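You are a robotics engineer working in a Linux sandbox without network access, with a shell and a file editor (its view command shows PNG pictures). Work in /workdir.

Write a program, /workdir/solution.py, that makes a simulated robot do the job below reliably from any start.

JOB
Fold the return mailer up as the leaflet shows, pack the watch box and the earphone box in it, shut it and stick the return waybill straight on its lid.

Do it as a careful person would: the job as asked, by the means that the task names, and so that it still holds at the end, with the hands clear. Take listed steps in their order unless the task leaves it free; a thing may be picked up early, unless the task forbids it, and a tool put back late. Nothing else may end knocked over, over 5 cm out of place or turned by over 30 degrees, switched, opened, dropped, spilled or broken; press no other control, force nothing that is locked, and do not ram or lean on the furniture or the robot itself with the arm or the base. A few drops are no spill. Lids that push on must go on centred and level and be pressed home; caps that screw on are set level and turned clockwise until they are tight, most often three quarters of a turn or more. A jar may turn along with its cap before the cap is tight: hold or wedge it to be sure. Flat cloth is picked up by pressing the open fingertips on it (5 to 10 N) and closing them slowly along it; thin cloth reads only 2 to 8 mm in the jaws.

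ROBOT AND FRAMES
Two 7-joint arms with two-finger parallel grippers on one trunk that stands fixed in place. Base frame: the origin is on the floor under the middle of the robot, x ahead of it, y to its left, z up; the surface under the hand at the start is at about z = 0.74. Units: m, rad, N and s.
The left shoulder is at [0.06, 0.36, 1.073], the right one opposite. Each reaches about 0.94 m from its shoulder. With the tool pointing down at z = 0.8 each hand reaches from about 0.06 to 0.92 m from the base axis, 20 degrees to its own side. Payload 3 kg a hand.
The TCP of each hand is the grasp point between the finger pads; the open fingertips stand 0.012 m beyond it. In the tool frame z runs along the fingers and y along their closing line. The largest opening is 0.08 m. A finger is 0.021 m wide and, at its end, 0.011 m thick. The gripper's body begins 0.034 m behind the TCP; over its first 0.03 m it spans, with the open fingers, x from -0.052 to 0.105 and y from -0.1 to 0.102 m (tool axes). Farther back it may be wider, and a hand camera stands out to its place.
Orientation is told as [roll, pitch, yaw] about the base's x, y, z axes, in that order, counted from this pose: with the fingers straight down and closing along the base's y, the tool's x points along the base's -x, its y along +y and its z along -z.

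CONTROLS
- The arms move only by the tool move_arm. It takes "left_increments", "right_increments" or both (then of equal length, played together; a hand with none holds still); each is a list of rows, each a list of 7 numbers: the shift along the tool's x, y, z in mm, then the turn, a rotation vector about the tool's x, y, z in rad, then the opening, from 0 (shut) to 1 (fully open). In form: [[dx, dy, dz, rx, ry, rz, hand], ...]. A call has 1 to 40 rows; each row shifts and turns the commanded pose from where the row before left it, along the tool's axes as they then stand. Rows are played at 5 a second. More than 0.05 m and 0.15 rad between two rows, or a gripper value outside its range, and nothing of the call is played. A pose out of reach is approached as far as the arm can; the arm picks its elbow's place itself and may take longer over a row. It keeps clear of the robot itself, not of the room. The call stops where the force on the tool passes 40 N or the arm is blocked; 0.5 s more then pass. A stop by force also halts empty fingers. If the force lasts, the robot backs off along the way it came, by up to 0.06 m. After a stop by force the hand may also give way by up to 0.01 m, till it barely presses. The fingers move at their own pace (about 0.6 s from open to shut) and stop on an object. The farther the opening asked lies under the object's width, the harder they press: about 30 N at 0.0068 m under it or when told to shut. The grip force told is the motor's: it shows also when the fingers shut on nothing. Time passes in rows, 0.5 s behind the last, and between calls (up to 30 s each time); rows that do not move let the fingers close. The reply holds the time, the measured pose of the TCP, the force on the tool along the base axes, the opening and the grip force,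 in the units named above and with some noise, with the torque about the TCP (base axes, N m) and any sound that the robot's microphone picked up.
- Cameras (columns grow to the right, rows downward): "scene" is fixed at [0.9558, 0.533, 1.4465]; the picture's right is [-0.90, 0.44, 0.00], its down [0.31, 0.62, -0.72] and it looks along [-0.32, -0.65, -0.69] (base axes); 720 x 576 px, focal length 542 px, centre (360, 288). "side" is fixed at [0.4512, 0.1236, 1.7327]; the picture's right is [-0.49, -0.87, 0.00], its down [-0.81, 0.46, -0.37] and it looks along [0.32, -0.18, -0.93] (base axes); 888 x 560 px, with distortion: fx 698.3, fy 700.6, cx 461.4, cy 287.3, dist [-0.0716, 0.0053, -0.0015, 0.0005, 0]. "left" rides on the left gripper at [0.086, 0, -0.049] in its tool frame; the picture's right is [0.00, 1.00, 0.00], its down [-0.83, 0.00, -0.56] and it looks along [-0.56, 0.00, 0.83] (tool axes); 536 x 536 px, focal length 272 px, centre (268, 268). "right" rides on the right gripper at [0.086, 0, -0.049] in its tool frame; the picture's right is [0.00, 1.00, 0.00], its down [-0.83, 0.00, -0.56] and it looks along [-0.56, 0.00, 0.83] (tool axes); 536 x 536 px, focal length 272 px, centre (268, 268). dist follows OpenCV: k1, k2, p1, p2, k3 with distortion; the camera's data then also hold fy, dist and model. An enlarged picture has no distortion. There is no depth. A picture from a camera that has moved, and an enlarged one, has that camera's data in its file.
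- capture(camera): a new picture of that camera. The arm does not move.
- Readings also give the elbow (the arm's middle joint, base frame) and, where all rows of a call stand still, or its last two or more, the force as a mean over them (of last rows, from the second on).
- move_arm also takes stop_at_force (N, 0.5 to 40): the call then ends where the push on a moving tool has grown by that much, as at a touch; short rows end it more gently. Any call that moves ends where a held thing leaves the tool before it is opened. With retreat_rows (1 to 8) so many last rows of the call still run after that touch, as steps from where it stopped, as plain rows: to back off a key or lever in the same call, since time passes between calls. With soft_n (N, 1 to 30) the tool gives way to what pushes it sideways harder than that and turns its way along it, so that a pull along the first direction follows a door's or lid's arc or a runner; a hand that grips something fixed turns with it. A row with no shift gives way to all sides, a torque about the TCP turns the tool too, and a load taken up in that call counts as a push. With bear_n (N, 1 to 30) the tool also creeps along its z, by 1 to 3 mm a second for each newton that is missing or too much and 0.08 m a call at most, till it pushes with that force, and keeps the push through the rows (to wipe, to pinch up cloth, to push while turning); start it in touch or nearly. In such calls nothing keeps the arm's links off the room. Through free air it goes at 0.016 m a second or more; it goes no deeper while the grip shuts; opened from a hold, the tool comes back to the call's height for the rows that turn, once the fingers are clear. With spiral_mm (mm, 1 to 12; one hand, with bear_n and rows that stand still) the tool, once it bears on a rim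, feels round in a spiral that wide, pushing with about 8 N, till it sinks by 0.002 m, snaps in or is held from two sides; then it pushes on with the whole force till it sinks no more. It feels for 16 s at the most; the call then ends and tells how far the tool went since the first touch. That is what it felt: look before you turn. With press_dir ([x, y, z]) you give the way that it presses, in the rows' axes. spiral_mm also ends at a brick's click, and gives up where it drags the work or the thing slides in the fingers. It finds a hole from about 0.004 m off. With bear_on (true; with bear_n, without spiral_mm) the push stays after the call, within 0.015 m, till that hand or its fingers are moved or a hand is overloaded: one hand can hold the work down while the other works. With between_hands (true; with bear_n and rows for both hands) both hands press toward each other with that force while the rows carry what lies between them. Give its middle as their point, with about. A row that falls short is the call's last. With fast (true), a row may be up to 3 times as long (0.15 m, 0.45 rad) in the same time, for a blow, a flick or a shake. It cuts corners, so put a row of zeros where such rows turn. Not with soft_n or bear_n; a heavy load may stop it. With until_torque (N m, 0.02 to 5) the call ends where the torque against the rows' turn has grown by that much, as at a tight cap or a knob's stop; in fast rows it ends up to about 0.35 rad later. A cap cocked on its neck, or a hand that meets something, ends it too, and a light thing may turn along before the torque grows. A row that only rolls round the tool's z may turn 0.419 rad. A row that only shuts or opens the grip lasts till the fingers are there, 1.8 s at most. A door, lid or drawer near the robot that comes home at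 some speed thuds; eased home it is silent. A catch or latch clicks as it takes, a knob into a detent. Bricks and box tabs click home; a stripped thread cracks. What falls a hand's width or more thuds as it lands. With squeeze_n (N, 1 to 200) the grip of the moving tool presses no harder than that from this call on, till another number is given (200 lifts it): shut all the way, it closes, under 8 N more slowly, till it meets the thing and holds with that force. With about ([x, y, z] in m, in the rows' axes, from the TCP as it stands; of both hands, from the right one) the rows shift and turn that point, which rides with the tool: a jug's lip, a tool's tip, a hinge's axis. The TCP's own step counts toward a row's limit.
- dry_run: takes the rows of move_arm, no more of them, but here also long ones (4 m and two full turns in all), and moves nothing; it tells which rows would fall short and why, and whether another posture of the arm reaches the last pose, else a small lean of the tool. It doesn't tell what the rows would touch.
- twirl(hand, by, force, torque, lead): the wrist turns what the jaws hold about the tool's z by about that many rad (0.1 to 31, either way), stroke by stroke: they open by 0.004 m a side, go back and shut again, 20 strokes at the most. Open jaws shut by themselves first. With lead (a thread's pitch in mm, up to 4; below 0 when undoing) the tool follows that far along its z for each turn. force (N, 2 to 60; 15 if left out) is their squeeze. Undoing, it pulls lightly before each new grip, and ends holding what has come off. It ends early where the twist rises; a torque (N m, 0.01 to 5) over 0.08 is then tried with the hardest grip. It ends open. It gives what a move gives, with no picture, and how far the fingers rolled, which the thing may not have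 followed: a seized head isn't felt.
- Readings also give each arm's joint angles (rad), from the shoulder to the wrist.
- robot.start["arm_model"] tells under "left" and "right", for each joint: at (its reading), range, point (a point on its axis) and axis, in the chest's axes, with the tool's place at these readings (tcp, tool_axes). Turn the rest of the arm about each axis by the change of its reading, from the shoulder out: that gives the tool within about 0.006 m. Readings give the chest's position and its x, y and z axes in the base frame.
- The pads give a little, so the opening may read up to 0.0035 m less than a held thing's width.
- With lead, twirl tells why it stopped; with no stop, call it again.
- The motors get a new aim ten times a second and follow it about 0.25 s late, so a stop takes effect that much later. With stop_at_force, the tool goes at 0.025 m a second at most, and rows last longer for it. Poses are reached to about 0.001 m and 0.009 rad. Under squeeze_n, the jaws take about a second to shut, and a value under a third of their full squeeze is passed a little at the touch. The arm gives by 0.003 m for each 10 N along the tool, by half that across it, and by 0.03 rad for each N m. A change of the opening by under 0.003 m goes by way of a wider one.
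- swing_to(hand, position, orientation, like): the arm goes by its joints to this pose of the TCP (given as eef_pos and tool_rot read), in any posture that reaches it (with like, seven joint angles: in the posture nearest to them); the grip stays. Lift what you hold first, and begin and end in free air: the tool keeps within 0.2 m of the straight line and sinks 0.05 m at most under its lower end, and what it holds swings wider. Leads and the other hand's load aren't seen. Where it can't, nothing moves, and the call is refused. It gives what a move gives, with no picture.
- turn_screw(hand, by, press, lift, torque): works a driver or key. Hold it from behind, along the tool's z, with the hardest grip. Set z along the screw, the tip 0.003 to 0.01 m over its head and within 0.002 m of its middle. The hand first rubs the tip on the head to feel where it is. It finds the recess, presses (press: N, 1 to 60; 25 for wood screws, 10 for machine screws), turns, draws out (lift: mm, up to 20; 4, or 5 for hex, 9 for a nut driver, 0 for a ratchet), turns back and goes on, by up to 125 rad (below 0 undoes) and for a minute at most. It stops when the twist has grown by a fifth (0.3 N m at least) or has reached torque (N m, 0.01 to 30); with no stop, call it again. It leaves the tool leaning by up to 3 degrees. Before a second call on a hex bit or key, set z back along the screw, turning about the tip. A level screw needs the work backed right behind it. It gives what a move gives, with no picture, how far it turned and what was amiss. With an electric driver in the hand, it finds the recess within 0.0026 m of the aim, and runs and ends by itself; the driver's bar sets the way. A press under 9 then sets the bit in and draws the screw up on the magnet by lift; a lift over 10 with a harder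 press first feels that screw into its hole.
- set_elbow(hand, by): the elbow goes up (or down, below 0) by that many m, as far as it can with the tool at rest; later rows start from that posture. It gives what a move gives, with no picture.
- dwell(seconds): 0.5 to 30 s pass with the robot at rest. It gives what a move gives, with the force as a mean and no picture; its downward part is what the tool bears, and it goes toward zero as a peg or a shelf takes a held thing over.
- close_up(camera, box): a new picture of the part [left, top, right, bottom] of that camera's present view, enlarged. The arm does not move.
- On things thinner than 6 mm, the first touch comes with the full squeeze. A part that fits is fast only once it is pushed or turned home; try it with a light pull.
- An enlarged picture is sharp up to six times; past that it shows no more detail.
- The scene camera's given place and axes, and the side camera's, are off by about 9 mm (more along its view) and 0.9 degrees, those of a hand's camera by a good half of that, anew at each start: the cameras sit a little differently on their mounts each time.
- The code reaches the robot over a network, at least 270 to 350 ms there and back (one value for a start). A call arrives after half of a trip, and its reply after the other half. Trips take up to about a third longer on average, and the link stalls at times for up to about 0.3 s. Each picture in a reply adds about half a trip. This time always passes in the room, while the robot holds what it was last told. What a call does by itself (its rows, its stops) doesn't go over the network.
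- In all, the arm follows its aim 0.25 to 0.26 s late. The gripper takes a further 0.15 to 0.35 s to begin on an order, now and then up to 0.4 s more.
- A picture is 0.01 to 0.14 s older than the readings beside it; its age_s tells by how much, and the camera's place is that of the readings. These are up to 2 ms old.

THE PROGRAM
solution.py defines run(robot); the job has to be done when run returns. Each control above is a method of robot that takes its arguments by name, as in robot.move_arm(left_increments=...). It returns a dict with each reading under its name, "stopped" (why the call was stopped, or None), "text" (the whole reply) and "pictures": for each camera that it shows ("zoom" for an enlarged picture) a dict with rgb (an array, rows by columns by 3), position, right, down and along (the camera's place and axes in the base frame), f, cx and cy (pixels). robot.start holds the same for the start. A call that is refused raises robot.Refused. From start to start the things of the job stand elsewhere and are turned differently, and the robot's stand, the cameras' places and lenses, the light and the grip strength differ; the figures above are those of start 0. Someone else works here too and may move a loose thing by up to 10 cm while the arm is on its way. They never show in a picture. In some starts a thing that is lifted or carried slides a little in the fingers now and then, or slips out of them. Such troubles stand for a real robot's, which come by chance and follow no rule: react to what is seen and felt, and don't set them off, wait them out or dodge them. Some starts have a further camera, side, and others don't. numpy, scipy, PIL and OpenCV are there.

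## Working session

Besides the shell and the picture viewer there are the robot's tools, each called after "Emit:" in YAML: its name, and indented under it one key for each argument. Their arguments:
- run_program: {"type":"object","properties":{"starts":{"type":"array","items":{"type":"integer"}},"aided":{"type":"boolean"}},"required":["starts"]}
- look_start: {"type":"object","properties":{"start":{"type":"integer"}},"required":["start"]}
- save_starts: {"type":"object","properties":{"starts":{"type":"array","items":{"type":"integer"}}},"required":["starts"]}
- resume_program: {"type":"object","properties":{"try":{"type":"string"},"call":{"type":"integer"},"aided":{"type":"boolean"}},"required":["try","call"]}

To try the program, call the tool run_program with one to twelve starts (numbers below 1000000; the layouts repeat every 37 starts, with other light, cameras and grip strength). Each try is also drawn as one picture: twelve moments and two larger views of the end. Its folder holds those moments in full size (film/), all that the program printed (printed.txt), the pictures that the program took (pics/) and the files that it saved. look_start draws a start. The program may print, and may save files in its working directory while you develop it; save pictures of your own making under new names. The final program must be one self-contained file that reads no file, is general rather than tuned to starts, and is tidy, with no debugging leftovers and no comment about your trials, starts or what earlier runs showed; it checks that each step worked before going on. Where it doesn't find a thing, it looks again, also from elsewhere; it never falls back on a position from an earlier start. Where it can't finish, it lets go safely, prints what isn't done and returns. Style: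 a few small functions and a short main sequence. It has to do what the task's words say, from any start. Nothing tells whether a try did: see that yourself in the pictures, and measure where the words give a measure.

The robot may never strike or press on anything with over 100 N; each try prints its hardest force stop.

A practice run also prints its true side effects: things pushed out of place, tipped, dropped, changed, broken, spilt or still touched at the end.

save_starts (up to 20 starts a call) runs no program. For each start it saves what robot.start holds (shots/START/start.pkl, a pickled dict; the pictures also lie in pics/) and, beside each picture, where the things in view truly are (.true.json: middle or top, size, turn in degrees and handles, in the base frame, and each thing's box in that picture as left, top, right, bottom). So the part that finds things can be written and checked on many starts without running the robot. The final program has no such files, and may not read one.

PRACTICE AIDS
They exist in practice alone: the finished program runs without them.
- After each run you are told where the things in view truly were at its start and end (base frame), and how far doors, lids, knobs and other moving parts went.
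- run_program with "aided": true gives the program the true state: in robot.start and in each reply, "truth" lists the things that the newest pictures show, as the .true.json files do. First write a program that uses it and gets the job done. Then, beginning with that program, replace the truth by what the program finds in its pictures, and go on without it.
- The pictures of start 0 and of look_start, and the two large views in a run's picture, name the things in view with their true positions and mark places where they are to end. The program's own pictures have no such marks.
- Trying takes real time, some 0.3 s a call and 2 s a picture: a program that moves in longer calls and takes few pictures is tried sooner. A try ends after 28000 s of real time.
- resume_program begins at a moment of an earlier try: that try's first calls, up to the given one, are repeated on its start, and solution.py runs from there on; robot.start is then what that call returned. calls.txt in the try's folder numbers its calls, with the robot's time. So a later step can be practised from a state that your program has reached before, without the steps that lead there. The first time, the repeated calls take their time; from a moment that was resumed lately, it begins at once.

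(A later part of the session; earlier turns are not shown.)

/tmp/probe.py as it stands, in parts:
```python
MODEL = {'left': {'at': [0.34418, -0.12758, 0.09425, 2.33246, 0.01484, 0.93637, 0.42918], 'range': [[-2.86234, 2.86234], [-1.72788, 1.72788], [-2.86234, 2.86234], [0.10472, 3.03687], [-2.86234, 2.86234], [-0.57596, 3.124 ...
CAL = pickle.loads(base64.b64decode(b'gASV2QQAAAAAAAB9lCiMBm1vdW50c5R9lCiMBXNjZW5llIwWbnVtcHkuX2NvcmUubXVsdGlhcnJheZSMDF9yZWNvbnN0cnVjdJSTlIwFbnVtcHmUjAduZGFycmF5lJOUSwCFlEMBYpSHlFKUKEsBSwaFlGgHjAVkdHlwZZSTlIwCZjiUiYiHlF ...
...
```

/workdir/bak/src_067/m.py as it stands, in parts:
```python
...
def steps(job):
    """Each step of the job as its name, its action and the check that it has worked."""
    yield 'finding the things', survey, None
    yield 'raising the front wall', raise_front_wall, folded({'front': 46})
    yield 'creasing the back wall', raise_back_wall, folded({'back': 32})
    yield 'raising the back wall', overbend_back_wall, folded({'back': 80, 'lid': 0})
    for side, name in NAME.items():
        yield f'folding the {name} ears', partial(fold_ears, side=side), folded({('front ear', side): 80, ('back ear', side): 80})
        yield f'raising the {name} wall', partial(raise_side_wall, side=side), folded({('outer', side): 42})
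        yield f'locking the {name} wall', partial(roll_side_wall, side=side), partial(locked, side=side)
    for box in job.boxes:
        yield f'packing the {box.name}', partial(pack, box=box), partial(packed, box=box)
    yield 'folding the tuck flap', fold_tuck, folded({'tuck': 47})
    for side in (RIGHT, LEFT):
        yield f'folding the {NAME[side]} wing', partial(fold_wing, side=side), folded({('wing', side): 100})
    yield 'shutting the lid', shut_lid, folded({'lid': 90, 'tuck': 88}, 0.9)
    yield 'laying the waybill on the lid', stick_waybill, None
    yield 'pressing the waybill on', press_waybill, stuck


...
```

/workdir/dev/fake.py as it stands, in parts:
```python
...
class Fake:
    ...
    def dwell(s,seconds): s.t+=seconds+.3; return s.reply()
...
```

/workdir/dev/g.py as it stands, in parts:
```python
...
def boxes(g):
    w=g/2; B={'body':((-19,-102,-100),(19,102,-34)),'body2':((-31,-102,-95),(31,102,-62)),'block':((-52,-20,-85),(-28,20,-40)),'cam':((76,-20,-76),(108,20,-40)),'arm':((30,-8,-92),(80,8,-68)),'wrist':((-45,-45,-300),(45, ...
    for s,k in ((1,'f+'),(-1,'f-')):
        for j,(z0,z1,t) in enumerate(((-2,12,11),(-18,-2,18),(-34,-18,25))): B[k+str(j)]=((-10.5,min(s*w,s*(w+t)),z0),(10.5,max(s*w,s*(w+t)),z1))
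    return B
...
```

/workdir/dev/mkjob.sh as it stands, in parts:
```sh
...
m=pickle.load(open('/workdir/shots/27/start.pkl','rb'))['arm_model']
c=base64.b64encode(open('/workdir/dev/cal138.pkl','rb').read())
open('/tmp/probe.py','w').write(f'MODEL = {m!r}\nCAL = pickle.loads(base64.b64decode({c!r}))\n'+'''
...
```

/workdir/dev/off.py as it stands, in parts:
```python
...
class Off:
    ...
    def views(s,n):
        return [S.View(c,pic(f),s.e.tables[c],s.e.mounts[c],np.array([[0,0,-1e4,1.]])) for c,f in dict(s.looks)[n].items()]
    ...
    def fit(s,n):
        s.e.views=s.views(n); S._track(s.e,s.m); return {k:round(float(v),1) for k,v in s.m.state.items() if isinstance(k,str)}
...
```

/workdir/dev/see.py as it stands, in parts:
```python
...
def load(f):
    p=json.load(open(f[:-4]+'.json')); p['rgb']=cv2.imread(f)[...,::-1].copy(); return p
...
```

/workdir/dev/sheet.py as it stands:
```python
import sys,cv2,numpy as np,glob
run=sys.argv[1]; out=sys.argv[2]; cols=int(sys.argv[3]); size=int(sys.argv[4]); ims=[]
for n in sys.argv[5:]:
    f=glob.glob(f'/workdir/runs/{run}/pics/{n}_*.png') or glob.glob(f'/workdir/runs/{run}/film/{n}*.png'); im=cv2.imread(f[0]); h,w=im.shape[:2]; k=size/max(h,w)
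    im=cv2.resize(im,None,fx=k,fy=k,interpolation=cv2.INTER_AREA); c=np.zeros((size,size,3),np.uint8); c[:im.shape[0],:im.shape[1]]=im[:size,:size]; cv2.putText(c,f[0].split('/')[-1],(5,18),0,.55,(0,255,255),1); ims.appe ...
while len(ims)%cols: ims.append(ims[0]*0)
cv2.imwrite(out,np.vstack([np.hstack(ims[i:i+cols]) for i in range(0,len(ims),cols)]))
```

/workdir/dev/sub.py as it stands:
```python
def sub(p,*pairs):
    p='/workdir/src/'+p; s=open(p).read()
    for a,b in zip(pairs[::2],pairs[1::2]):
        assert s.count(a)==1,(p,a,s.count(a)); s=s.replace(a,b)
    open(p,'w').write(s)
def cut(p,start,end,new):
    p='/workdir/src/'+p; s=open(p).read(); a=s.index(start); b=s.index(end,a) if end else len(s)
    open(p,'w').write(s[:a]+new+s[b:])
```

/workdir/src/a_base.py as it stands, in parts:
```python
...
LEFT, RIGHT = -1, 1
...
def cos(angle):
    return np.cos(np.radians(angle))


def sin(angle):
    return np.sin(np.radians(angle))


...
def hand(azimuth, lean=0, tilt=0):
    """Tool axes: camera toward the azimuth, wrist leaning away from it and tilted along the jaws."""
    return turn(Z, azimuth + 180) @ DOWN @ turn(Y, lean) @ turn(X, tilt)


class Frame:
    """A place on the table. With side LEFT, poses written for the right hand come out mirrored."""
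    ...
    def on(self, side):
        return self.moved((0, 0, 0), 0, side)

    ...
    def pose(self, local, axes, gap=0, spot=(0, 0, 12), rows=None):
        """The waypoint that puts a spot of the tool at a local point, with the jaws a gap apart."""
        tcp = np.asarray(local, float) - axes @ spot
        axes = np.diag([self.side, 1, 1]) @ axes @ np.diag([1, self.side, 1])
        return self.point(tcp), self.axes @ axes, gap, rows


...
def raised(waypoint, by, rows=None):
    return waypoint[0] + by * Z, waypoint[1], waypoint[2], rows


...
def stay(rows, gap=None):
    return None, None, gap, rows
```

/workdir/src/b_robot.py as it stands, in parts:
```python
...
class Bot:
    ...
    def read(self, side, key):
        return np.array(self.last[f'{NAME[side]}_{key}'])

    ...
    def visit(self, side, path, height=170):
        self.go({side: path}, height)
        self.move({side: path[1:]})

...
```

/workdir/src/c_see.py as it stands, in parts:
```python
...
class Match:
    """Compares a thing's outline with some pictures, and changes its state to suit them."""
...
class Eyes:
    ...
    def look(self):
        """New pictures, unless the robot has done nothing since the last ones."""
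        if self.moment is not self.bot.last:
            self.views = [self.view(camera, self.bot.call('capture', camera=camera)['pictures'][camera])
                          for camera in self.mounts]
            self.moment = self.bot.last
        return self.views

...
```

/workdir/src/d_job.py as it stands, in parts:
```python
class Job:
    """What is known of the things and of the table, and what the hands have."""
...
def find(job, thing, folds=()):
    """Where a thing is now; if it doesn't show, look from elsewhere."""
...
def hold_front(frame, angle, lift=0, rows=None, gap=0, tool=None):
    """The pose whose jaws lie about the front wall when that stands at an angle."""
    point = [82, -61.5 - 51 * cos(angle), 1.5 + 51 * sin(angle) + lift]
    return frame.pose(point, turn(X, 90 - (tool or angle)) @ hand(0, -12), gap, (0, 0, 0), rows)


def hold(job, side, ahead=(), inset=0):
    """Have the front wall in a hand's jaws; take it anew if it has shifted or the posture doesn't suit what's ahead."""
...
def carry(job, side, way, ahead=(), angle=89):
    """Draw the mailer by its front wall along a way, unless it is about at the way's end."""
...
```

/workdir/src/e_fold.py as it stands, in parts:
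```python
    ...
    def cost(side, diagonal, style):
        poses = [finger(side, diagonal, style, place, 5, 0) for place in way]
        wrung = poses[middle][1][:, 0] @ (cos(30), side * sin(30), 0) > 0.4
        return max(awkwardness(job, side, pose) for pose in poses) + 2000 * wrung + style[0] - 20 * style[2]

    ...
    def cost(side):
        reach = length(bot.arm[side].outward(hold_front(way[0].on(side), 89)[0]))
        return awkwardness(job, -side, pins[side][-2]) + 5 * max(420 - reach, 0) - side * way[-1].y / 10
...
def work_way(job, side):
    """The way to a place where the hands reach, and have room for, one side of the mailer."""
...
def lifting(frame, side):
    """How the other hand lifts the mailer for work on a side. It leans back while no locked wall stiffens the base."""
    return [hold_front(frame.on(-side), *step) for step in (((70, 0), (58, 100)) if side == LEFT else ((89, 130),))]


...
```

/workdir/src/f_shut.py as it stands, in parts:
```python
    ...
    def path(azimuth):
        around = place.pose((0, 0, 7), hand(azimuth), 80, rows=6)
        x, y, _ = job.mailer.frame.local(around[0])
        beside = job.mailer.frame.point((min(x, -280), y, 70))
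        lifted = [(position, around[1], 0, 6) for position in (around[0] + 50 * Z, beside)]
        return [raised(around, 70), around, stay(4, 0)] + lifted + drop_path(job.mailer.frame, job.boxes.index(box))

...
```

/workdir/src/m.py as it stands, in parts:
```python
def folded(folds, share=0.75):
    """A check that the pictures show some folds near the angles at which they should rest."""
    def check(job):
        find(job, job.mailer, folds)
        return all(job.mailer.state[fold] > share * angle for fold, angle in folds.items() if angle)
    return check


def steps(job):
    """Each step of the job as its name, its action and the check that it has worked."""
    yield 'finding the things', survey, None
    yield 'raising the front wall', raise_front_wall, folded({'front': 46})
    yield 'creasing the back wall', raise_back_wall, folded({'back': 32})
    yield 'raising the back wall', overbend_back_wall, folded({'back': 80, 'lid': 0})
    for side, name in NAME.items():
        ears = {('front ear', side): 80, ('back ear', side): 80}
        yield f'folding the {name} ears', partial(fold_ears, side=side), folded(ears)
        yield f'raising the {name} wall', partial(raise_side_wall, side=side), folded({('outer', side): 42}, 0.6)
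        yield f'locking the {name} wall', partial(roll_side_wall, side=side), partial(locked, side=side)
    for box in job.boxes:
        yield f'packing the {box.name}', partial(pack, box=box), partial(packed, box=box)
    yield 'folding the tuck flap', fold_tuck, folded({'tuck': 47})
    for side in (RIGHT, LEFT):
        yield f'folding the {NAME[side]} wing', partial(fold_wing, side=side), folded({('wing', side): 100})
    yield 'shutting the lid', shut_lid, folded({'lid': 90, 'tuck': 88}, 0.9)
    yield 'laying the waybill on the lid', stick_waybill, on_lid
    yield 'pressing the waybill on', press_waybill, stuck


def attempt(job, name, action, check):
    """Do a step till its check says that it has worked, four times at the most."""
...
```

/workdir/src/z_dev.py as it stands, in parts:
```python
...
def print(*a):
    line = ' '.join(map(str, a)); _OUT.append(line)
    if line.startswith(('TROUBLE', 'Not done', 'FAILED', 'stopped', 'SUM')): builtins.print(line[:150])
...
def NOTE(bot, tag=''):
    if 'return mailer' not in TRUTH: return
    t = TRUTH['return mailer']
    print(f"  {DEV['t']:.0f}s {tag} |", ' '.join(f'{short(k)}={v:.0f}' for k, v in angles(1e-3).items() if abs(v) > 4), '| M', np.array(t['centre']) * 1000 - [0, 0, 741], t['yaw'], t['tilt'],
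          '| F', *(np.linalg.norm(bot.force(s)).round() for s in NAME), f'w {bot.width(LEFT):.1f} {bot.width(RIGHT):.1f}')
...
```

```bash
cd /workdir && for r in 067_start35 070_start1; do echo "#### $r"; awk '/^def fold_ears/,/^def raise_side_wall/' runs/$r/solution.py; done; grep -n -A14 'folding the left ears' runs/070_start2/dev.txt | cut -c1-230;  grep -n -A12 'folding the left ears' runs/071_start4/dev.txt | cut -c1-230; cat src/e_fold.py | awk '/^def fold_ears/,/^def nudge/'
```

```text
#### 067_start35
def fold_ears(job, side):
    """Hook the back ear from under the wing, then push both ears in with the back of a finger."""
    way = work_way(job, side)
    carry(job, -side, way, lifting(way[-1], side))
    hold(job, -side, lifting(job.mailer.frame, side))
    bot, frame = job.bot, find(job, job.mailer).on(side)

    def around(angle, reach, off):
        return np.array([100 + reach * cos(angle) + off * sin(angle), 61.5 - reach * sin(angle) + off * cos(angle), 0])

    def front(angle, out=0):
        return frame.pose(around(angle, 42, 11) * [1, -1, 1] + (out, 0, 38), hand(-90, -10, -10), 80, (0, 45, 12))

    def hook(angle, out=0, back=6):
        azimuth, lean, tilt, gap, reach = (np.interp(angle, (-35, 0, 90), values) for values in (
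            (255, 215, 145), (35, 52, 46), (-5, 3, 15), (80, 80, 51), (50, 50, 40)))
        return frame.pose(around(angle, reach, 3) + (out, back, 45), hand(azimuth, lean, tilt), gap, (0, gap / 2, 8))

    def back(angle, out=0):
        sunk, azimuth = (np.interp(angle, (60, 150), values) for values in ((0, 6), (-74, -86)))
        return frame.pose(around(angle, 42, 11) + (out, sunk, 37), hand(azimuth, -28), 80, (0, 45, 12))

    bot.visit(side, [raised(hook(-35, 45, 14), 50), hook(-35, 20, 14), hook(-35, 0, 14)] + [hook(angle) for angle in range(-30, 91, 10)]
              + [stay(4)] + [hook(angle) for angle in range(75, 20, -15)] + [hook(25, 30), raised(hook(25, 75, -60), 60)], 90)
    NOTE(bot, 'hooked')
    bot.visit(side, [raised(front(-22), 50)] + [front(angle) for angle in range(-22, 159, 10)] + [stay(8)]
              + [front(angle) for angle in range(145, 60, -10)] + [front(60, 45)], 100)
    bot.visit(side, [raised(back(25, 45), 35), back(25, 30)] + [back(angle) for angle in range(25, 156, 10)] + [stay(8)]
              + [back(angle) for angle in range(145, 60, -10)] + [back(60, 35), raised(back(70, 110), 55)], 60)


def raise_side_wall(job, side):
#### 070_start1
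def fold_ears(job, side):
    """Hook the back ear from under the wing, then push both ears in with the back of a finger."""
    way = work_way(job, side)
    carry(job, -side, way, lifting(way[-1], side))
    hold(job, -side, lifting(job.mailer.frame, side))
    bot, frame = job.bot, find(job, job.mailer).on(side)

    def around(angle, reach, off):
        return np.array([100 + reach * cos(angle) + off * sin(angle), 61.5 - reach * sin(angle) + off * cos(angle), 0])

    def front(angle, out=0):
        return frame.pose(around(angle, 42, 11) * [1, -1, 1] + (out, 0, 38), hand(-90, -10, -10), 80, (0, 45, 12))

    def hook(angle, out=0, back=6):
        azimuth, lean, tilt, gap, reach = (np.interp(angle, (-35, 0, 90), values) for values in (
            (255, 215, 145), (35, 52, 46), (-5, 3, 15), (80, 80, 51), (50, 50, 40)))
        return frame.pose(around(angle, reach, 3) + (out, back, 45), hand(azimuth, lean, tilt), gap, (0, gap / 2, 8))

    def back(angle, out=0):
        sunk, azimuth = (np.interp(angle, (60, 150), values) for values in ((0, 6), (-74, -86)))
        return frame.pose(around(angle, 42, 11) + (out, sunk, 37), hand(azimuth, -28), 80, (0, 45, 12))

    bot.visit(side, [raised(hook(-35, 45, 14), 50), hook(-35, 20, 14), hook(-35, 0, 14)] + [hook(angle) for angle in range(-30, 91, 10)]
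              + [stay(4)] + [hook(angle) for angle in range(75, 20, -15)] + [hook(25, 30), raised(hook(25, 75, -60), 60)], 90)
    NOTE(bot, 'hooked')
    bot.visit(side, [raised(front(-22), 50)] + [front(angle) for angle in range(-22, 159, 10)] + [stay(8)]
              + [front(angle) for angle in range(145, 60, -10)] + [front(60, 45)], 100)
    bot.visit(side, [raised(back(25, 45), 35), back(25, 30)] + [back(angle) for angle in range(25, 156, 10)] + [stay(25)]
              + [back(angle) for angle in range(145, 80, -10)] + [back(85, 45), raised(back(75, 110), 55)], 60)


def raise_side_wall(job, side):
18:== 425s #197 folding the left ears [484.7  10.2 -92.4] 285.0 389.96961689746786
19-  475s hooked | Rbear=-8 back=85 front=89 | M [485.  10.   2.] -92.0 1 | F 1.0 1.0 w 71.7 2.6
20-  526s see mailer  err [ 0.5 -1.4 -0.2] Lbear=81/82 Lfear=80/70 cpu 2.1
21-== 526s #237 raising the left wall [485.5   8.6 -92.2] 285.0 389.96961689746786
22-  587s on finger | Linner=12 Ltop=13 Louter=19 Lbear=82 Lfear=70 Rbear=-8 front=86 | M [488.   9.   2.] -92.0 1 | F 2.0 2.0 w 0.0 3.1
23-  602s see mailer  err [ 0.5 -2.4  0.1] Lfear=78/89 cpu 1.4
24-== 602s #271 locking the left wall [486.5   7.6 -91.9] 285.0 389.96961689746786
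25-  618s nudged | Lfear=89 Rbear=-8 back=85 front=89 | M [486.  10.   3.] -92.0 1 | F 1.0 1.0 w 0.0 2.7
26-  643s down | Linner=64 Ltop=97 Louter=89 Lbear=89 Lfear=90 back=86 front=88 | M [486.  10.   1.] -92.0 0 | F 5.0 4.0 w 20.9 2.7
27-  647s pressed 0 30.7 grip 18.5 | Linner=72 Ltop=91 Louter=89 Lbear=89 Lfear=90 back=86 front=88 | M [486.  10.   1.] -92.0 0 | F 5.0 4.0 w 18.9 2.7
28-  652s pressed 10 19.9 grip 9.2 | Linner=81 Ltop=85 Louter=89 Lbear=89 Lfear=90 back=86 front=88 | M [486.  10.   1.] -92.0 0 | F 20.0 4.0 w 20.5 2.7
29-  657s pressed 10 18.5 grip 9.2 | Linner=82 Ltop=85 Louter=89 Lbear=89 Lfear=90 back=86 front=88 | M [487.   9.   1.] -92.0 0 | F 23.0 5.0 w 20.9 2.7
30-  660s pressed 0 30.0 grip 15.5 | Linner=90 Ltop=79 Louter=89 Lbear=89 Lfear=90 back=86 front=88 | M [486.  13.   6.] -91.0 3 | F 3.0 3.0 w 17.5 2.7
31-  665s pressed 10 19.1 grip 2.2 | Linner=96 Ltop=76 Louter=89 Lbear=90 Lfear=90 back=85 front=88 | M [487.   9.   1.] -92.0 0 | F 19.0 3.0 w 17.1 2.7
32-  670s pressed 10 18.6 grip 3.0 | Linner=95 Ltop=76 Louter=89 Lbear=90 Lfear=90 back=85 front=88 | M [487.   9.   1.] -92.0 0 | F 20.0 2.0 w 17.4 2.7
12:== 258s #103 folding the left ears [515.6  41.4 -92.6] 386.0 437.118930312805
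13-  313s hooked | Rbear=-7 front=88 back=83 | M [516.  41.   2.] -93.0 1 | F 1.0 1.0 w 71.9 2.6
14-  362s see mailer  err [ 1.  -0.1  0.9] Lbear=81/87 Lfear=80/75 cpu 2.3
15-== 362s #145 raising the left wall [517.   40.9 -92.1] 386.0 437.118930312805
16-  386s on finger | Rbear=-7 Linner=8 Ltop=10 Louter=22 Lbear=87 front=87 Lfear=76 | M [517.  41.   2.] -92.0 1 | F 1.0 2.0 w 0.0 2.6
17-  400s see mailer  err [ 2.1 -0.2  0.8] Louter=42/41 cpu 2.8
18-== 400s #155 locking the left wall [518.1  40.8 -92.2] 386.0 437.118930312805
19-  419s nudged | Rbear=-7 front=88 Lfear=88 back=84 | M [516.  41.   2.] -93.0 1 | F 1.0 1.0 w 0.2 2.6
20-  434s down | Linner=70 Ltop=93 Louter=89 Lbear=89 front=87 Lfear=90 back=85 | M [516.  43.   2.] -92.0 1 | F 5.0 5.0 w 20.2 2.6
21-  438s pressed 0 32.3 grip 19.7 | Linner=81 Ltop=85 Louter=89 Lbear=89 front=87 Lfear=90 back=85 | M [516.  42.   2.] -92.0 1 | F 5.0 4.0 w 17.3 2.6
22-  444s pressed 10 21.2 grip 9.9 | Linner=86 Ltop=82 Louter=89 Lbear=89 front=88 Lfear=90 back=85 | M [516.  42.   1.] -92.0 0 | F 20.0 7.0 w 18.4 2.6
23-  449s pressed 10 20.1 grip 10.4 | Linner=88 Ltop=80 Louter=89 Lbear=89 front=88 Lfear=90 back=85 | M [516.  42.   1.] -92.0 0 | F 23.0 6.0 w 18.6 2.6
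24-  452s pressed 0 29.5 grip 27.2 | Linner=111 Ltop=69 Louter=90 Lbear=90 front=89 Lfear=90 back=84 | M [515.  43.   6.] -92.0 1 | F 2.0 4.0 w 9.0 2.6
def fold_ears(job, side):
    """Hook the back ear from under the wing, then push both ears in with the back of a finger."""
    way = work_way(job, side)
    carry(job, -side, way, lifting(way[-1], side))
    hold(job, -side, lifting(job.mailer.frame, side))
    bot, frame = job.bot, find(job, job.mailer).on(side)

    def around(angle, reach, off):
        return np.array([100 + reach * cos(angle) + off * sin(angle), 61.5 - reach * sin(angle) + off * cos(angle), 0])

    def front(angle, out=0):
        return frame.pose(around(angle, 42, 11) * [1, -1, 1] + (out, 0, 38), hand(-90, -10, -10), 80, (0, 45, 12))

    def hook(angle, out=0, back=6):
        azimuth, lean, tilt, gap, reach = (np.interp(angle, (-35, 0, 90), values) for values in (
            (255, 215, 145), (35, 52, 46), (-5, 3, 15), (80, 80, 51), (50, 50, 40)))
        return frame.pose(around(angle, reach, 3) + (out, back, 45), hand(azimuth, lean, tilt), gap, (0, gap / 2, 8))

    def back(angle, out=0):
        sunk, azimuth = (np.interp(angle, (60, 150), values) for values in ((0, 6), (-74, -86)))
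        return frame.pose(around(angle, 42, 11) + (out, sunk, 37), hand(azimuth, -28), 80, (0, 45, 12))

    bot.visit(side, [raised(hook(-35, 45, 14), 50), hook(-35, 20, 14), hook(-35, 0, 14)]
              + [hook(angle) for angle in range(-30, 91, 10)] + [stay(4)]
              + [hook(angle) for angle in range(75, 20, -15)] + [hook(25, 30), raised(hook(25, 75, -60), 60)], 90)
    NOTE(bot, 'hooked')
    bot.visit(side, [raised(front(-22), 50)] + [front(angle) for angle in range(-22, 159, 10)] + [stay(8)]
              + [front(angle) for angle in range(145, 60, -10)] + [front(60, 45)], 100)
    bot.visit(side, [raised(back(25, 45), 35), back(25, 30)]
              + [back(angle) for angle in range(25, 156, 10)] + [stay(25)]
              + [back(angle) for angle in range(145, 80, -10)] + [back(85, 45), raised(back(75, 110), 55)], 60)


def raise_side_wall(job, side):
    """The other hand lifts the mailer by its front wall so that a finger gets under the side flap."""
    hold(job, -side, lifting(job.mailer.frame, side))
    bot, frame = job.bot, find(job, job.mailer).on(side)

    def under(angle, out=0, up=0, rows=None):
        slope = max(angle, 42)
        edge = np.array([103.3 + 130 * cos(angle) + 1.5 * sin(angle), -5, 1.5 + 130 * sin(angle) - 1.5 * cos(angle)])
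        axes = hand(180 - 25 * max(angle - 30, 0) / 60, 48)
        return frame.pose(edge - 20 * np.array([cos(slope), 0, sin(slope)]) + (out, 0, up), axes, 0, (10, 0, 12), rows)
    if side == LEFT:
        reach = [under(28, 60), under(28, 15, rows=5)]
        lower = [(66, 50, under(28, rows=4)), (74, 0, under(28, rows=8)), (89, 0, under(32, rows=4))]
    else:
        reach = [under(0, 50, 110), under(0, 0, 112, 5)]
        lower = [(89, 120 * (1 - angle / 48), under(angle, 0, 120 * (1 - angle / 48), 3)) for angle in range(0, 49, 12)]
    fold = [under(angle) for angle in range(36 if side == LEFT else 52, 95, 4)] + [stay(4)]
    fold += [under(angle) for angle in range(85, 35, -9)] + [under(40, 35, 20)]
    bot.go({side: reach + fold}, 100)
    bot.move({-side: lifting(job.held, side) + [stay(2)]}, step=14)
    bot.move({side: reach})
    bot.move({-side: [hold_front(job.held, angle, up, pose[3]) for angle, up, pose in lower],
              side: [pose for *_, pose in lower]})
    NOTE(bot, 'on finger')
    bot.move({side: fold})
    bot.clicks = 0


def nudge_back_wall(job, frame, angle=89):
```

```bash
cd /workdir && cat dev/sub.py; python3 - <<'E'
import sys; sys.path.insert(0,'/workdir/dev')
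from sub import *
f='/workdir/src/e_fold.py'
s=open(f).read()
a=s.index('def fold_ears'); b=s.index('def raise_side_wall')
new='''def by_ear(angle, reach, off):
    """A point by the back ear when that is folded by an angle: so far along it and so far behind it."""
    return np.array([100 + reach * cos(angle) + off * sin(angle), 61.5 - reach * sin(angle) + off * cos(angle), 0])


def fold_ears(job, side):
    """Hook the back ear from under the wing, then push both ears in."""
    way = work_way(job, side)
    carry(job, -side, way, lifting(way[-1], side))
    hold(job, -side, lifting(job.mailer.frame, side))
    frame = find(job, job.mailer).on(side)

    def hook(angle, out=0, back=6):
        azimuth, lean, tilt, gap, reach = (np.interp(angle, (-35, 0, 90), values) for values in (
            (255, 215, 145), (35, 52, 46), (-5, 3, 15), (80, 80, 51), (50, 50, 40)))
        return frame.pose(by_ear(angle, reach, 3) + (out, back, 45), hand(azimuth, lean, tilt), gap, (0, gap / 2, 8))
    job.bot.visit(side, [raised(hook(-35, 45, 14), 50), hook(-35, 20, 14), hook(-35, 0, 14)]
                  + [hook(angle) for angle in range(-30, 91, 10)] + [stay(4)]
                  + [hook(angle) for angle in range(75, 20, -15)] + [hook(25, 30), raised(hook(25, 75, -60), 60)], 90)
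    NOTE(job.bot, 'hooked')
    push_ears(job.bot, frame)


def push_ears(bot, frame):
    """Push the ears in with the back of a finger: the front one to make room, the back one, the front one again."""
    def front(angle, out=0):
        return frame.pose(by_ear(angle, 42, 11) * [1, -1, 1] + (out, 0, 38), hand(-90, -10, -10), 80, (0, 45, 12))

    def push_front(first):
        bot.visit(frame.side, [raised(front(first), 50)] + [front(angle) for angle in range(first, 159, 10)] + [stay(8)]
                  + [front(angle) for angle in range(145, 60, -10)] + [front(60, 45)], 100)
        NOTE(bot, 'front pushed')

    def back(angle, out=0):
        sunk, azimuth = (np.interp(angle, (60, 150), values) for values in ((0, 6), (-74, -86)))
        return frame.pose(by_ear(angle, 42, 11) + (out, sunk, 37), hand(azimuth, -28), 80, (0, 45, 12))
    push_front(-22)
    bot.visit(frame.side, [raised(back(25, 45), 35), back(25, 30)]
              + [back(angle) for angle in range(25, 156, 10)] + [stay(25)]
              + [back(angle) for angle in range(145, 80, -10)] + [back(85, 45), raised(back(75, 110), 55)], 60)
    NOTE(bot, 'back pushed')
    push_front(28)


'''
s=s[:a]+new+s[b:]
s=s.replace('''    hold(job, -side, lifting(job.mailer.frame, side))
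    bot, frame = job.bot, find(job, job.mailer).on(side)

    def under(angle, out=0, up=0, rows=None):''','''    hold(job, -side, lifting(job.mailer.frame, side))
    bot, frame = job.bot, find(job, job.mailer).on(side)
    if ('outer', side) in job.mailer.state:
        push_ears(bot, frame)

    def under(angle, out=0, up=0, rows=None):''')
s=s.replace('''def nudge_back_wall(''','''def risen(job, side):
    """Whether a side flap has come up at its first crease; one that an ear holds down bends at its second."""
    find(job, job.mailer, {('outer', side): 42})
    match, held_down = Match(job.eyes.views, job.mailer), {('outer', side): 4, ('top', side): 38}
    job.mailer.state.update(min({}, held_down, key=match.cost))
    return job.mailer.state['outer', side] > 22


def nudge_back_wall(''',1)
open(f,'w').write(s)
sub('/workdir/src/m.py',"partial(raise_side_wall, side=side), folded({('outer', side): 42}, 0.6)","partial(raise_side_wall, side=side), partial(risen, side=side)")
E
./mk; ls shots | tr '\n' ' '
cat > /tmp/o183.py <<'E'
import sys; sys.path.insert(0,'/workdir/dev')
from off import *
import pickle
o=Off('080_start183'); print(o.m.state)
o.m.state=dict(x=566,y=-33,yaw=-90,front=89,back=75,lid=0); o.m.state.update({('front ear',-1):80,('back ear',-1):80})
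print(o.fit(179), o.m.state)
pickle.dump(dict(mounts=o.e.mounts,tables=o.e.tables,mailer=dict(o.m.state)),open('/workdir/dev/cal183.pkl','wb'))
o.e.views=o.views(190); S._track(o.e,o.m,{('outer',-1):42}); print(o.m.state)
m=S.Match(o.e.views,o.m); print(m.cost({}), m.cost({('outer',-1):4,('top',-1):38}))
E
python3 /tmp/o183.py
```

```text
def sub(p,*pairs):
    p='/workdir/src/'+p; s=open(p).read()
    for a,b in zip(pairs[::2],pairs[1::2]):
        assert s.count(a)==1,(p,a,s.count(a)); s=s.replace(a,b)
    open(p,'w').write(s)
def cut(p,start,end,new):
    p='/workdir/src/'+p; s=open(p).read(); a=s.index(start); b=s.index(end,a) if end else len(s)
    open(p,'w').write(s[:a]+new+s[b:])
0 1 10 11 12 13 14 15 16 17 18 19 2 20 21 22 23 24 25 26 27 28 29 3 30 31 32 33 34 35 36 4 5 6 7 8 9 {'x': np.float64(607.4687251961557), 'y': np.float64(-71.1433796930989), 'yaw': np.float64(-122.69195685799743)}
{'x': 564.6, 'y': -30.9, 'yaw': -89.7, 'front': 89.4, 'back': 71.3, 'lid': 1.6} {'x': np.float64(564.6021948858169), 'y': np.float64(-30.853151508971553), 'yaw': np.float64(-89.68294357124788), 'front': np.float64(89.43771705452295), 'back': np.float64(71.30405136380806), 'lid': np.float64(1.649772544703291), ('front ear', -1): np.float64(80.32922874167996), ('back ear', -1): np.float64(81.00003588329889)}
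{'x': np.float64(567.2761882351499), 'y': np.float64(-32.565488264984985), 'yaw': np.float64(-89.89178778994629), 'front': np.float64(85.59892700215305), 'back': np.float64(76.69954512407644), 'lid': np.float64(-3.780058431108363), ('front ear', -1): np.float64(81.08048530584124), ('back ear', -1): np.float64(83.21635487955491), ('outer', -1): np.float64(25.621626671244208)}
351.74396 353.3721Traceback (most recent call last):
  File "<stdin>", line 71, in <module>
  File "/workdir/dev/sub.py", line 2, in sub
    p='/workdir/src/'+p; s=open(p).read()
                           ~~~~^^^
FileNotFoundError: [Errno 2] No such file or directory: '/workdir/src//workdir/src/m.py'
```

```bash
cd /workdir && python3 - <<'E'
import sys; sys.path.insert(0,'/workdir/dev')
from sub import *
cut('e_fold.py','def risen(','def nudge_back_wall(','')
sub('m.py',"folded({('outer', side): 42}, 0.6)","folded({('outer', side): 42})")
E
cat > dev/mk183.sh <<'E'
python3 - "$1" <<'EOP'
import pickle,sys,base64
m=pickle.load(open('/workdir/shots/35/start.pkl','rb'))['arm_model']
c=base64.b64encode(open('/workdir/dev/cal183.pkl','rb').read())
open('/tmp/probe.py','w').write(f'MODEL = {m!r}\nCAL = pickle.loads(base64.b64decode({c!r}))\n'+'''
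def setjob(robot):
    robot.start.setdefault('arm_model', MODEL); robot.start['pictures'] = {}
    if 'left_eef_pos' not in robot.start: robot.start.update(robot.dwell(seconds=0.5)); robot.start['pictures'] = {}
    job = Job(Spy(robot)); bot = job.bot; bot.gap = {LEFT: 80, RIGHT: 0}
    job.eyes.mounts, job.eyes.tables, job.eyes.moment = CAL['mounts'], CAL['tables'], None
    job.mailer.state, job.edge, job.left_edge = dict(CAL['mailer']), 435, 245
    job.waybill.state.update(x=726, y=-466, yaw=-90); job.waybill.farthest = 920
    job.boxes[0].state.update(x=750, y=181, yaw=-70); job.boxes[1].state.update(x=451, y=135, yaw=-90)
    p, a = bot.aim[RIGHT]; yaw = np.degrees(np.arctan2(a[1, 1], a[0, 1]))
    yaw = min((yaw + k * 90 for k in range(-4, 4)), key=lambda y: abs(y + 90))
    o = p - hold_front(Frame(0, 0, yaw), 89)[0]; job.held = Frame(o[0], o[1], yaw); print('held', o, yaw)
    return job
def run(robot):
    try: probe(setjob(robot))
    finally: builtins.print('\\n'.join(l[:200] for l in _OUT)); pickle.dump(dict(tracks=TRACKS, states=STATES, log=LOG), open('dev.pkl', 'wb'))
'''+open(sys.argv[1]).read())
EOP
./mk probe=/tmp/probe.py
E
cat > /tmp/p2.py <<'E'
def probe(job):
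    todo = list(steps(job)); job.eyes.look(); NOTE(job.bot, 'start')
    print('== raise', attempt(job, *todo[5])); NOTE(job.bot, 'raised')
    if job.mailer.state['outer', LEFT] > 31:
        todo[6][1](job); job.eyes.look(); NOTE(job.bot, 'rolled'); print('clicks', job.bot.clicks)
E
sh dev/mk183.sh /tmp/p2.py; grep -n 'def attempt' -A14 src/m.py; grep -n "edge\|^==" runs/067_start35/dev.txt | head -8; sed -n 150,158p runs/080_start183/calls.txt
```

```text
32:def attempt(job, name, action, check):
33-    """Do a step till its check says that it has worked, four times at the most."""
34-    for _ in range(4):
35-        try:
36-            action(job)
37-            if not check or check(job):
38-                return True
39-            print(f'{name}: it has not worked')
40-        except Trouble as trouble:
41-            print(f'{name}: {trouble}')
42-            REPORT(job, trouble)
43-            back_off(job)
44-    return False
45-
46-
1:== 0s #0 finding the things
3:== 11s #10 raising the front wall [ 608.2  -70.9 -122.7] 434.0
6:== 164s #64 creasing the back wall [ 530.6 -136.4  -91.8] 434.0
9:== 239s #93 raising the back wall [ 526.9 -128.9  -90. ] 434.0
15:== 310s #122 folding the left ears [516.5 -58.8 -93.1] 434.0
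20:== 441s #177 raising the left wall [528.8 -31.8 -89.8] 434.0
23:== 478s #187 locking the left wall [529.  -32.7 -90. ] 434.0
36:== 567s #209 folding the right ears [529.  -32.7 -90. ] 434.0
150 395.6 s move_arm
151 397.3 s swing_to
152 401.2 s swing_to
153 401.6 s capture
154 402.2 s capture
155 402.7 s capture
156 403.3 s capture
157 414.6 s move_arm
158 418.0 s move_arm
```

Emit:
resume_program:
  try: "080_start183"
  call: 152
  aided: true

```text
start 183: the program ran to its end; ended at 531 s after 41 calls; force stops 0; side effects: return box front is still touched; picture: runs/081_start183/film.png
truly, at the start (base frame, m): return mailer middle [0.608, -0.071, 0.741], turned -123.0 degrees; watch box middle [0.52, 0.157, 0.749], turned 90.0 degrees; return mailer inside top [0.611, -0.073, 0.743], turned -123.0 degrees; earphone box middle [0.75, 0.181, 0.749], turned 14.0 degrees; return waybill middle [0.726, -0.466, 0.815], turned -113.0 degrees; return mailer right back ear middle [0.616, -0.228, 0.741], turned to 0.0 degrees (shut 90.0, open 0.0); return mailer right wall top middle [0.516, -0.214, 0.741], turned to 0.0 degrees (shut 90.0, open 0.0); return mailer right outer wall middle [0.535, -0.185, 0.741], turned to 0.0 degrees (shut 90.0, open 0.0); return mailer right inner wall middle [0.498, -0.243, 0.741], turned to 0.0 degrees (shut 90.0, open 0.0); return mailer left front ear middle [0.599, 0.086, 0.741], turned to -0.0 degrees (shut 90.0, open 0.0); return mailer right lid wing middle [0.702, -0.268, 0.741], turned to 0.0 degrees (shut 90.0, open 0.0); return mailer right front ear middle [0.462, -0.129, 0.741], turned to -0.0 degrees (shut 90.0, open 0.0); return mailer back wall middle [0.686, -0.121, 0.741], turned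 to -0.0 degrees (shut 90.0, open 0.0); return mailer left inner wall middle [0.718, 0.101, 0.741], turned to 0.0 degrees (shut 90.0, open 0.0); return mailer left wall top middle [0.699, 0.072, 0.741], turned to 0.0 degrees (shut 90.0, open 0.0); return mailer left outer wall middle [0.68, 0.043, 0.741], turned to 0.0 degrees (shut 90.0, open 0.0)
truly, at the end (base frame, m): return mailer middle [0.565, -0.034, 0.742], turned -90.0 degrees; watch box middle [0.45, 0.134, 0.749], turned 74.0 degrees; return mailer inside top [0.569, -0.034, 0.743], turned -90.0 degrees; earphone box middle [0.75, 0.181, 0.749], turned 14.0 degrees; return waybill middle [0.726, -0.466, 0.815], turned -113.0 degrees; return mailer right front ear middle [0.503, -0.161, 0.772], turned to -0.2 degrees (shut 90.0, open 0.0); return mailer front wall middle [0.503, -0.034, 0.773], turned to 88.6 degrees (shut 90.0, open 0.0); return mailer right outer wall middle [0.565, -0.169, 0.742], turned to 0.7 degrees (shut 90.0, open 0.0); return mailer left lid wing middle [0.64, 0.082, 0.865], turned to -0.3 degrees (shut 90.0, open 0.0); return mailer left wall top middle [0.565, 0.067, 0.805], turned to 80.3 degrees (shut 90.0, open 0.0); return mailer right wall top middle [0.565, -0.204, 0.743], turned to 0.3 degrees (shut 90.0, open 0.0); return mailer left outer wall middle [0.565, 0.07, 0.773], turned to 89.6 degrees (shut 90.0, open 0.0); return mailer left inner wall middle [0.565, 0.063, 0.775], turned to 98.9 degrees (shut 90.0, open 0.0); return mailer left front ear middle [0.53, 0.066, 0.773], turned to 89.5 degrees (shut 90.0, open 0.0); return mailer left back ear middle [0.602, 0.066, 0.775], turned to 89.5 degrees (shut 90.0, open 0.0); return mailer right back ear middle [0.632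, -0.161, 0.771], turned to -4.9 degrees (shut 90.0, open 0.0)
truly, parts that move: return mailer right back ear turns from 90 (shut) to 0 (open) degrees: 0 at the start, -16.5 to 1.5 on the way, -4.9 at the end; return mailer right wall top turns from 90 (shut) to 0 (open) degrees: 0 at the start, 0 to 0.3 on the way, 0.3 at the end; return mailer right outer wall turns from 90 (shut) to 0 (open) degrees: 0 at the start, 0 to 1.8 on the way, 0.7 at the end; return mailer right inner wall turns from 90 (shut) to 0 (open) degrees: 0 at the start, 0 to 0.1 on the way, 0.1 at the end; return mailer left front ear turns from 90 (shut) to 0 (open) degrees: -0 at the start, -1 to 90 on the way, 89.5 at the end; return mailer right lid wing turns from 90 (shut) to 0 (open) degrees: 0 at the start, 0 to 1.4 on the way, 0.3 at the end; return mailer right front ear turns from 90 (shut) to 0 (open) degrees: -0 at the start, -0.2 to -0 on the way, -0.2 at the end; return mailer back wall turns from 90 (shut) to 0 (open) degrees: -0 at the start, -0 to 143.4 on the way, 83.9 at the end
1 | F 1.0 1.0 w 79.8 2.8
  418s on finger | front=86 Rbear=-5 Lfear=69 Lbear=82 Linner=12 Ltop=14 Louter=18 | M [566. -32.   3.] -90.0 1 | F 2.0 4.0 w 0.2 3.1
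  432s see mailer  err [ 0.6 -2.8  0.3] Louter=43/41 cpu 1.3
== raise True
  432s raised | front=89 Rbear=-5 back=72 Lfear=88 Lbear=84 | M [564. -32.   3.] -90.0 1 | F 0.0 1.0 w 80.1 2.7
  432s see mailer  err [ 0.8 -2.8  0.3]  cpu 1.2
  432s see mailer  err [ 0.7 -2.7  0.3]  cpu 1.2
  448s nudged | front=89 Rbear=-5 back=84 Lfear=88 | M [565. -32.   3.] -90.0 1 | F 0.0 1.0 w 0.2 2.7
  472s down | front=89 back=84 Lfear=90 Lbear=89 Linner=76 Ltop=88 Louter=89 | M [564. -32.   1.] -90.0 0 | F 3.0 3.0 w 19.6 2.7
  476s pressed 0 30.8 grip 18.0 | front=89 back=84 Lfear=90 Lbear=90 Linner=102 Ltop=71 Louter=90 | M [565. -33.   0.] -90.0 0 | F 3.0 1.0 w 13.1 2.7
  482s pressed 10 19.4 grip 5.4 | front=89 back=84 Lfear=90 Lbear=90 Linner=103 Ltop=71 Louter=90 | M [564. -34.   1.] -90.0 0 | F 18.0 1.0 w 14.1 2.7
  486s pressed 10 18.9 grip 5.5 | front=89 back=83 Lfear=90 Lbear=90 Linner=103 Ltop=71 Louter=90 | M [564. -34.   1.] -90.0 0 | F 21.0 3.0 w 14.2 2.7
  490s pressed 0 26.2 grip 23.7 | front=89 back=83 Lfear=90 Lbear=90 Linner=110 Ltop=71 Louter=90 | M [564. -32.   4.] -90.0 1 | F 6.0 6.0 w 9.1 2.7
  496s pressed 10 20.2 grip 5.8 | front=89 back=83 Lfear=90 Lbear=90 Linner=110 Ltop=69 Louter=90 | M [565. -35.   0.] -90.0 0 | F 19.0 3.0 w 10.2 2.7
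  500s pressed 10 19.3 grip 5.7 | front=89 back=83 Lfear=90 Lbear=90 Linner=110 Ltop=69 Louter=90 | M [566. -35.   1.] -90.0 0 | F 20.0 4.0 w 10.2 2.7
  504s pressed 0 27.9 grip 23.7 | front=89 back=83 Lfear=90 Lbear=90 Linner=110 Ltop=70 Louter=90 | M [564. -32.   5.] -90.0 2 | F 5.0 6.0 w 9.2 2.7
  510s pressed 8 19.5 grip 6.0 | front=89 back=83 Lfear=90 Lbear=90 Linner=110 Ltop=69 Louter=90 | M [565. -35.   0.] -90.0 0 | F 24.0 3.0 w 10.3 2.7
  514s pressed 8 18.7 grip 6.0 | front=89 back=83 Lfear=90 Lbear=90 Linner=110 Ltop=69 Louter=90 | M [565. -35.   1.] -90.0 0 | F 25.0 4.0 w 10.3 2.7
  518s pressed 0 28.7 grip 20.1 | front=89 back=83 Lfear=90 Lbear=90 Linner=109 Ltop=71 Louter=90 | M [564. -31.   6.] -90.0 2 | F 3.0 5.0 w 9.2 2.7
   > 524s #36 heard: click, click
  524s pressed 8 18.3 grip 4.0 | front=89 back=84 Lfear=90 Lbear=90 Linner=100 Ltop=80 Louter=90 | M [565. -34.   1.] -90.0 0 | F 22.0 2.0 w 9.8 2.7
  529s rolled | front=89 Rbear=-5 Lfear=90 Lbear=90 Linner=99 Ltop=80 Louter=90 | M [565. -34.   1.] -90.0 0 | F 0.0 1.0 w 30.0 2.7
clicks 2
```

```bash
cd /workdir; cat runs/080_start182/printed.txt; tail -60 runs/080_start182/calls.txt | grep -v capture | tr '\n' ';'; ls runs/080_start182/pics | grep scene | tail -12
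```

```text
laying the waybill on the lid: stopped in row 25 (right hand): the force on the tool passed its limit at 45 N (the readings are from after the stop); the commanded pose is now the measured one
563 1360.6 s swing_to;564 1362.2 s swing_to;565 1363.8 s swing_to;566 1365.2 s swing_to;567 1366.8 s swing_to;568 1370.3 s move_arm;573 1380.5 s move_arm;574 1384.5 s move_arm;575 1389.1 s move_arm;576 1390.7 s swing_to;577 1392.4 s swing_to;582 1396.7 s move_arm;587 1405.5 s move_arm;588 1407.6 s swing_to;589 1409.2 s swing_to;594 1418.3 s move_arm;595 1423.1 s move_arm;596 1428.0 s move_arm;597 1436.1 s move_arm;598 1438.5 s move_arm;599 1442.3 s move_arm;604 1452.4 s move_arm;609 1461.7 s move_arm;614 1473.5 s move_arm;615 1477.0 s move_arm;616 1480.3 s move_arm;620_scene.json
620_scene.png
627_scene.json
627_scene.png
637_scene.json
637_scene.png
642_scene.json
642_scene.png
647_scene.json
647_scene.png
654_scene.json
654_scene.png
```

```bash
cd /workdir && tail -110 runs/080_start182/calls.txt | tr '\n' ';' | sed 's/ s / /g; s/capture/c/g'; echo; ls runs/080_start182/pics | grep 'scene.png' | tail -16 | tr '\n' ' '; ls runs/080_start182/film
```

```text
511 1241.1 move_arm;512 1243.5 swing_to;513 1243.8 c;514 1244.4 c;515 1245.0 c;516 1245.5 c;517 1260.0 swing_to;518 1261.6 swing_to;519 1263.1 swing_to;520 1264.6 swing_to;521 1266.0 swing_to;522 1269.6 move_arm;523 1271.5 swing_to;524 1272.0 c;525 1272.5 c;526 1273.2 c;527 1273.7 c;528 1280.9 move_arm;529 1285.1 move_arm;530 1289.6 move_arm;531 1291.3 swing_to;532 1291.7 c;533 1292.3 c;534 1292.9 c;535 1293.5 c;536 1295.6 move_arm;537 1295.9 c;538 1296.5 c;539 1297.1 c;540 1297.7 c;541 1304.3 move_arm;542 1306.5 swing_to;543 1308.1 swing_to;544 1309.8 swing_to;545 1310.4 c;546 1310.9 c;547 1311.5 c;548 1312.1 c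;549 1318.6 move_arm;550 1320.3 swing_to;551 1321.9 swing_to;552 1325.8 move_arm;553 1327.7 swing_to;554 1329.2 swing_to;555 1337.1 move_arm;556 1341.0 move_arm;557 1345.0 move_arm;558 1348.1 swing_to;559 1348.4 c;560 1349.0 c;561 1349.7 c;562 1350.3 c;563 1360.6 swing_to;564 1362.2 swing_to;565 1363.8 swing_to;566 1365.2 swing_to;567 1366.8 swing_to;568 1370.3 move_arm;569 1371.3 c;570 1371.9 c;571 1372.4 c;572 1373.1 c;573 1380.5 move_arm;574 1384.5 move_arm;575 1389.1 move_arm;576 1390.7 swing_to;577 1392.4 swing_to;578 1392.8 c;579 1393.4 c;580 1394.0 c;581 1394.6 c;582 1396.7 move_arm;583 1397.0 c;584 1397.7 c;585 1398.2 c;586 1398.9 c;587 1405.5 move_arm;588 1407.6 swing_to;589 1409.2 swing_to;590 1409.6 c;591 1410.2 c;592 1410.7 c;593 1411.2 c;594 1418.3 move_arm;595 1423.1 move_arm;596 1428.0 move_arm;597 1436.1 move_arm;598 1438.5 move_arm;599 1442.3 move_arm;600 1442.8 c;601 1443.5 c;602 1444.1 c;603 1444.7 c;604 1452.4 move_arm;605 1452.8 c;606 1453.3 c;607 1453.9 c;608 1454.5 c;609 1461.7 move_arm;610 1462.1 c;611 1462.7 c;612 1463.3 c;613 1463.8 c;614 1473.5 move_arm;615 1477.0 move_arm;616 1480.3 move_arm;617 1480.7 c;618 1481.3 c;619 1481.9 c;620 1482.5 c;
533_scene.png 539_scene.png 549_scene.png 560_scene.png 568_scene.png 573_scene.png 581_scene.png 595_scene.png 606_scene.png 615_scene.png 620_scene.png 627_scene.png 637_scene.png 642_scene.png 647_scene.png 654_scene.png 00_0s.png
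01_157s.png
02_328s.png
03_594s.png
04_881s.png
05_976s.png
06_1101s.png
07_1181s.png
08_1296s.png
09_1410s.png
10_1453s.png
11_1483s.png
```

View /workdir/runs/080_start182/film.png

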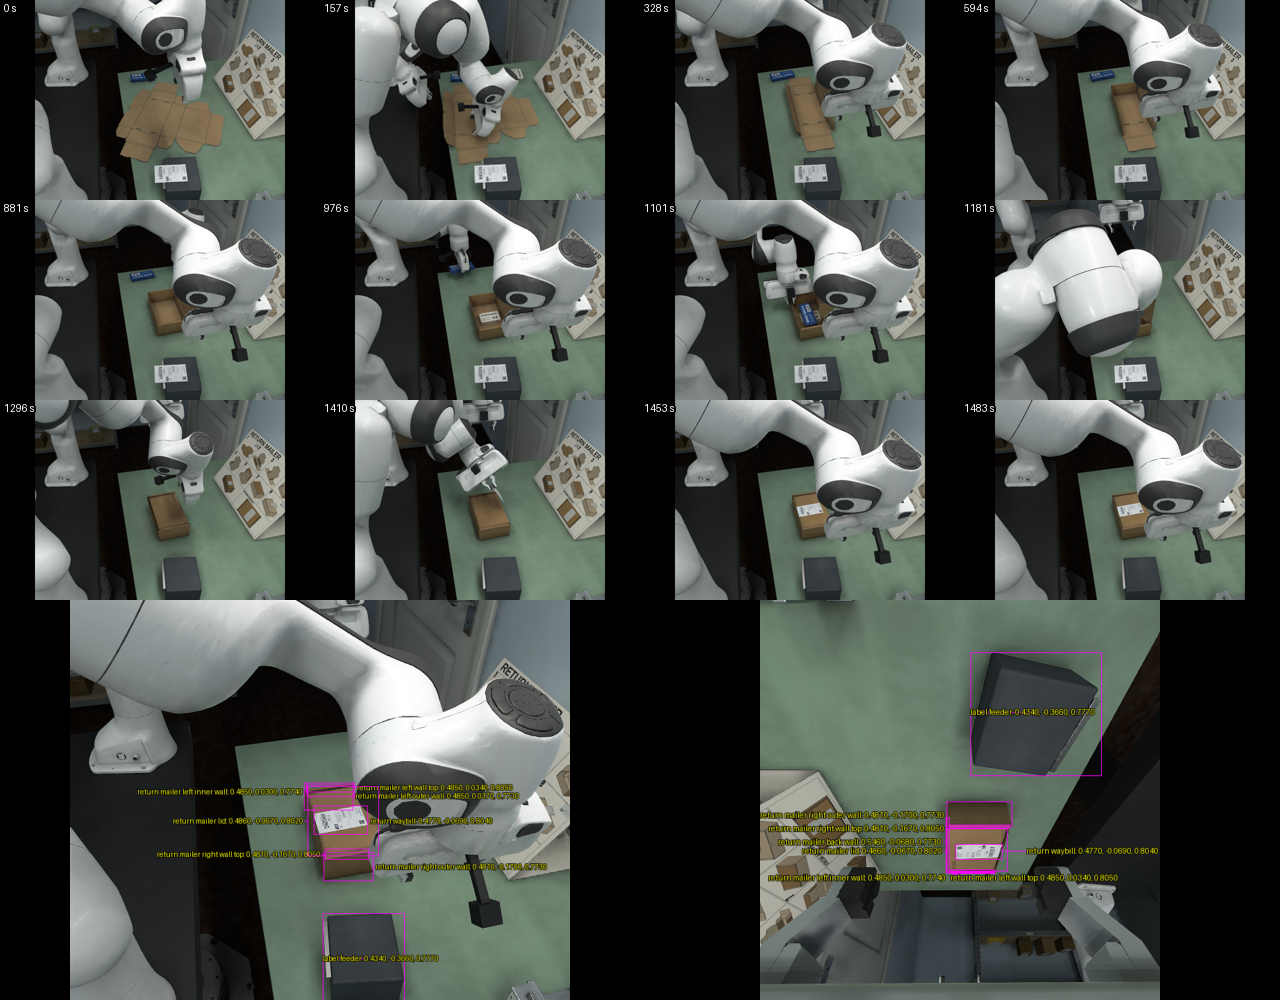

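```bash
cd /workdir && ls runs/080_start182/pics | grep png | awk -F_ '$1>=565 && $1<=632' | tr '\n' ' '; python3 dev/sheet.py 080_start182 /tmp/a.png 4 480 570 569 583 582 597 596 595 581 617 616 629 628
```

```text
568_scene.png 569_right.png 570_left.png 571_side.png 573_scene.png 574_right.png 575_left.png 576_side.png 581_scene.png 582_right.png 583_left.png 584_side.png 595_scene.png 596_right.png 597_left.png 598_side.png 606_scene.png 607_right.png 608_left.png 609_side.png 615_scene.png 616_right.png 617_left.png 618_side.png 620_scene.png 621_right.png 622_left.png 623_side.png 627_scene.png 628_right.png 629_left.png 630_side.png 
```

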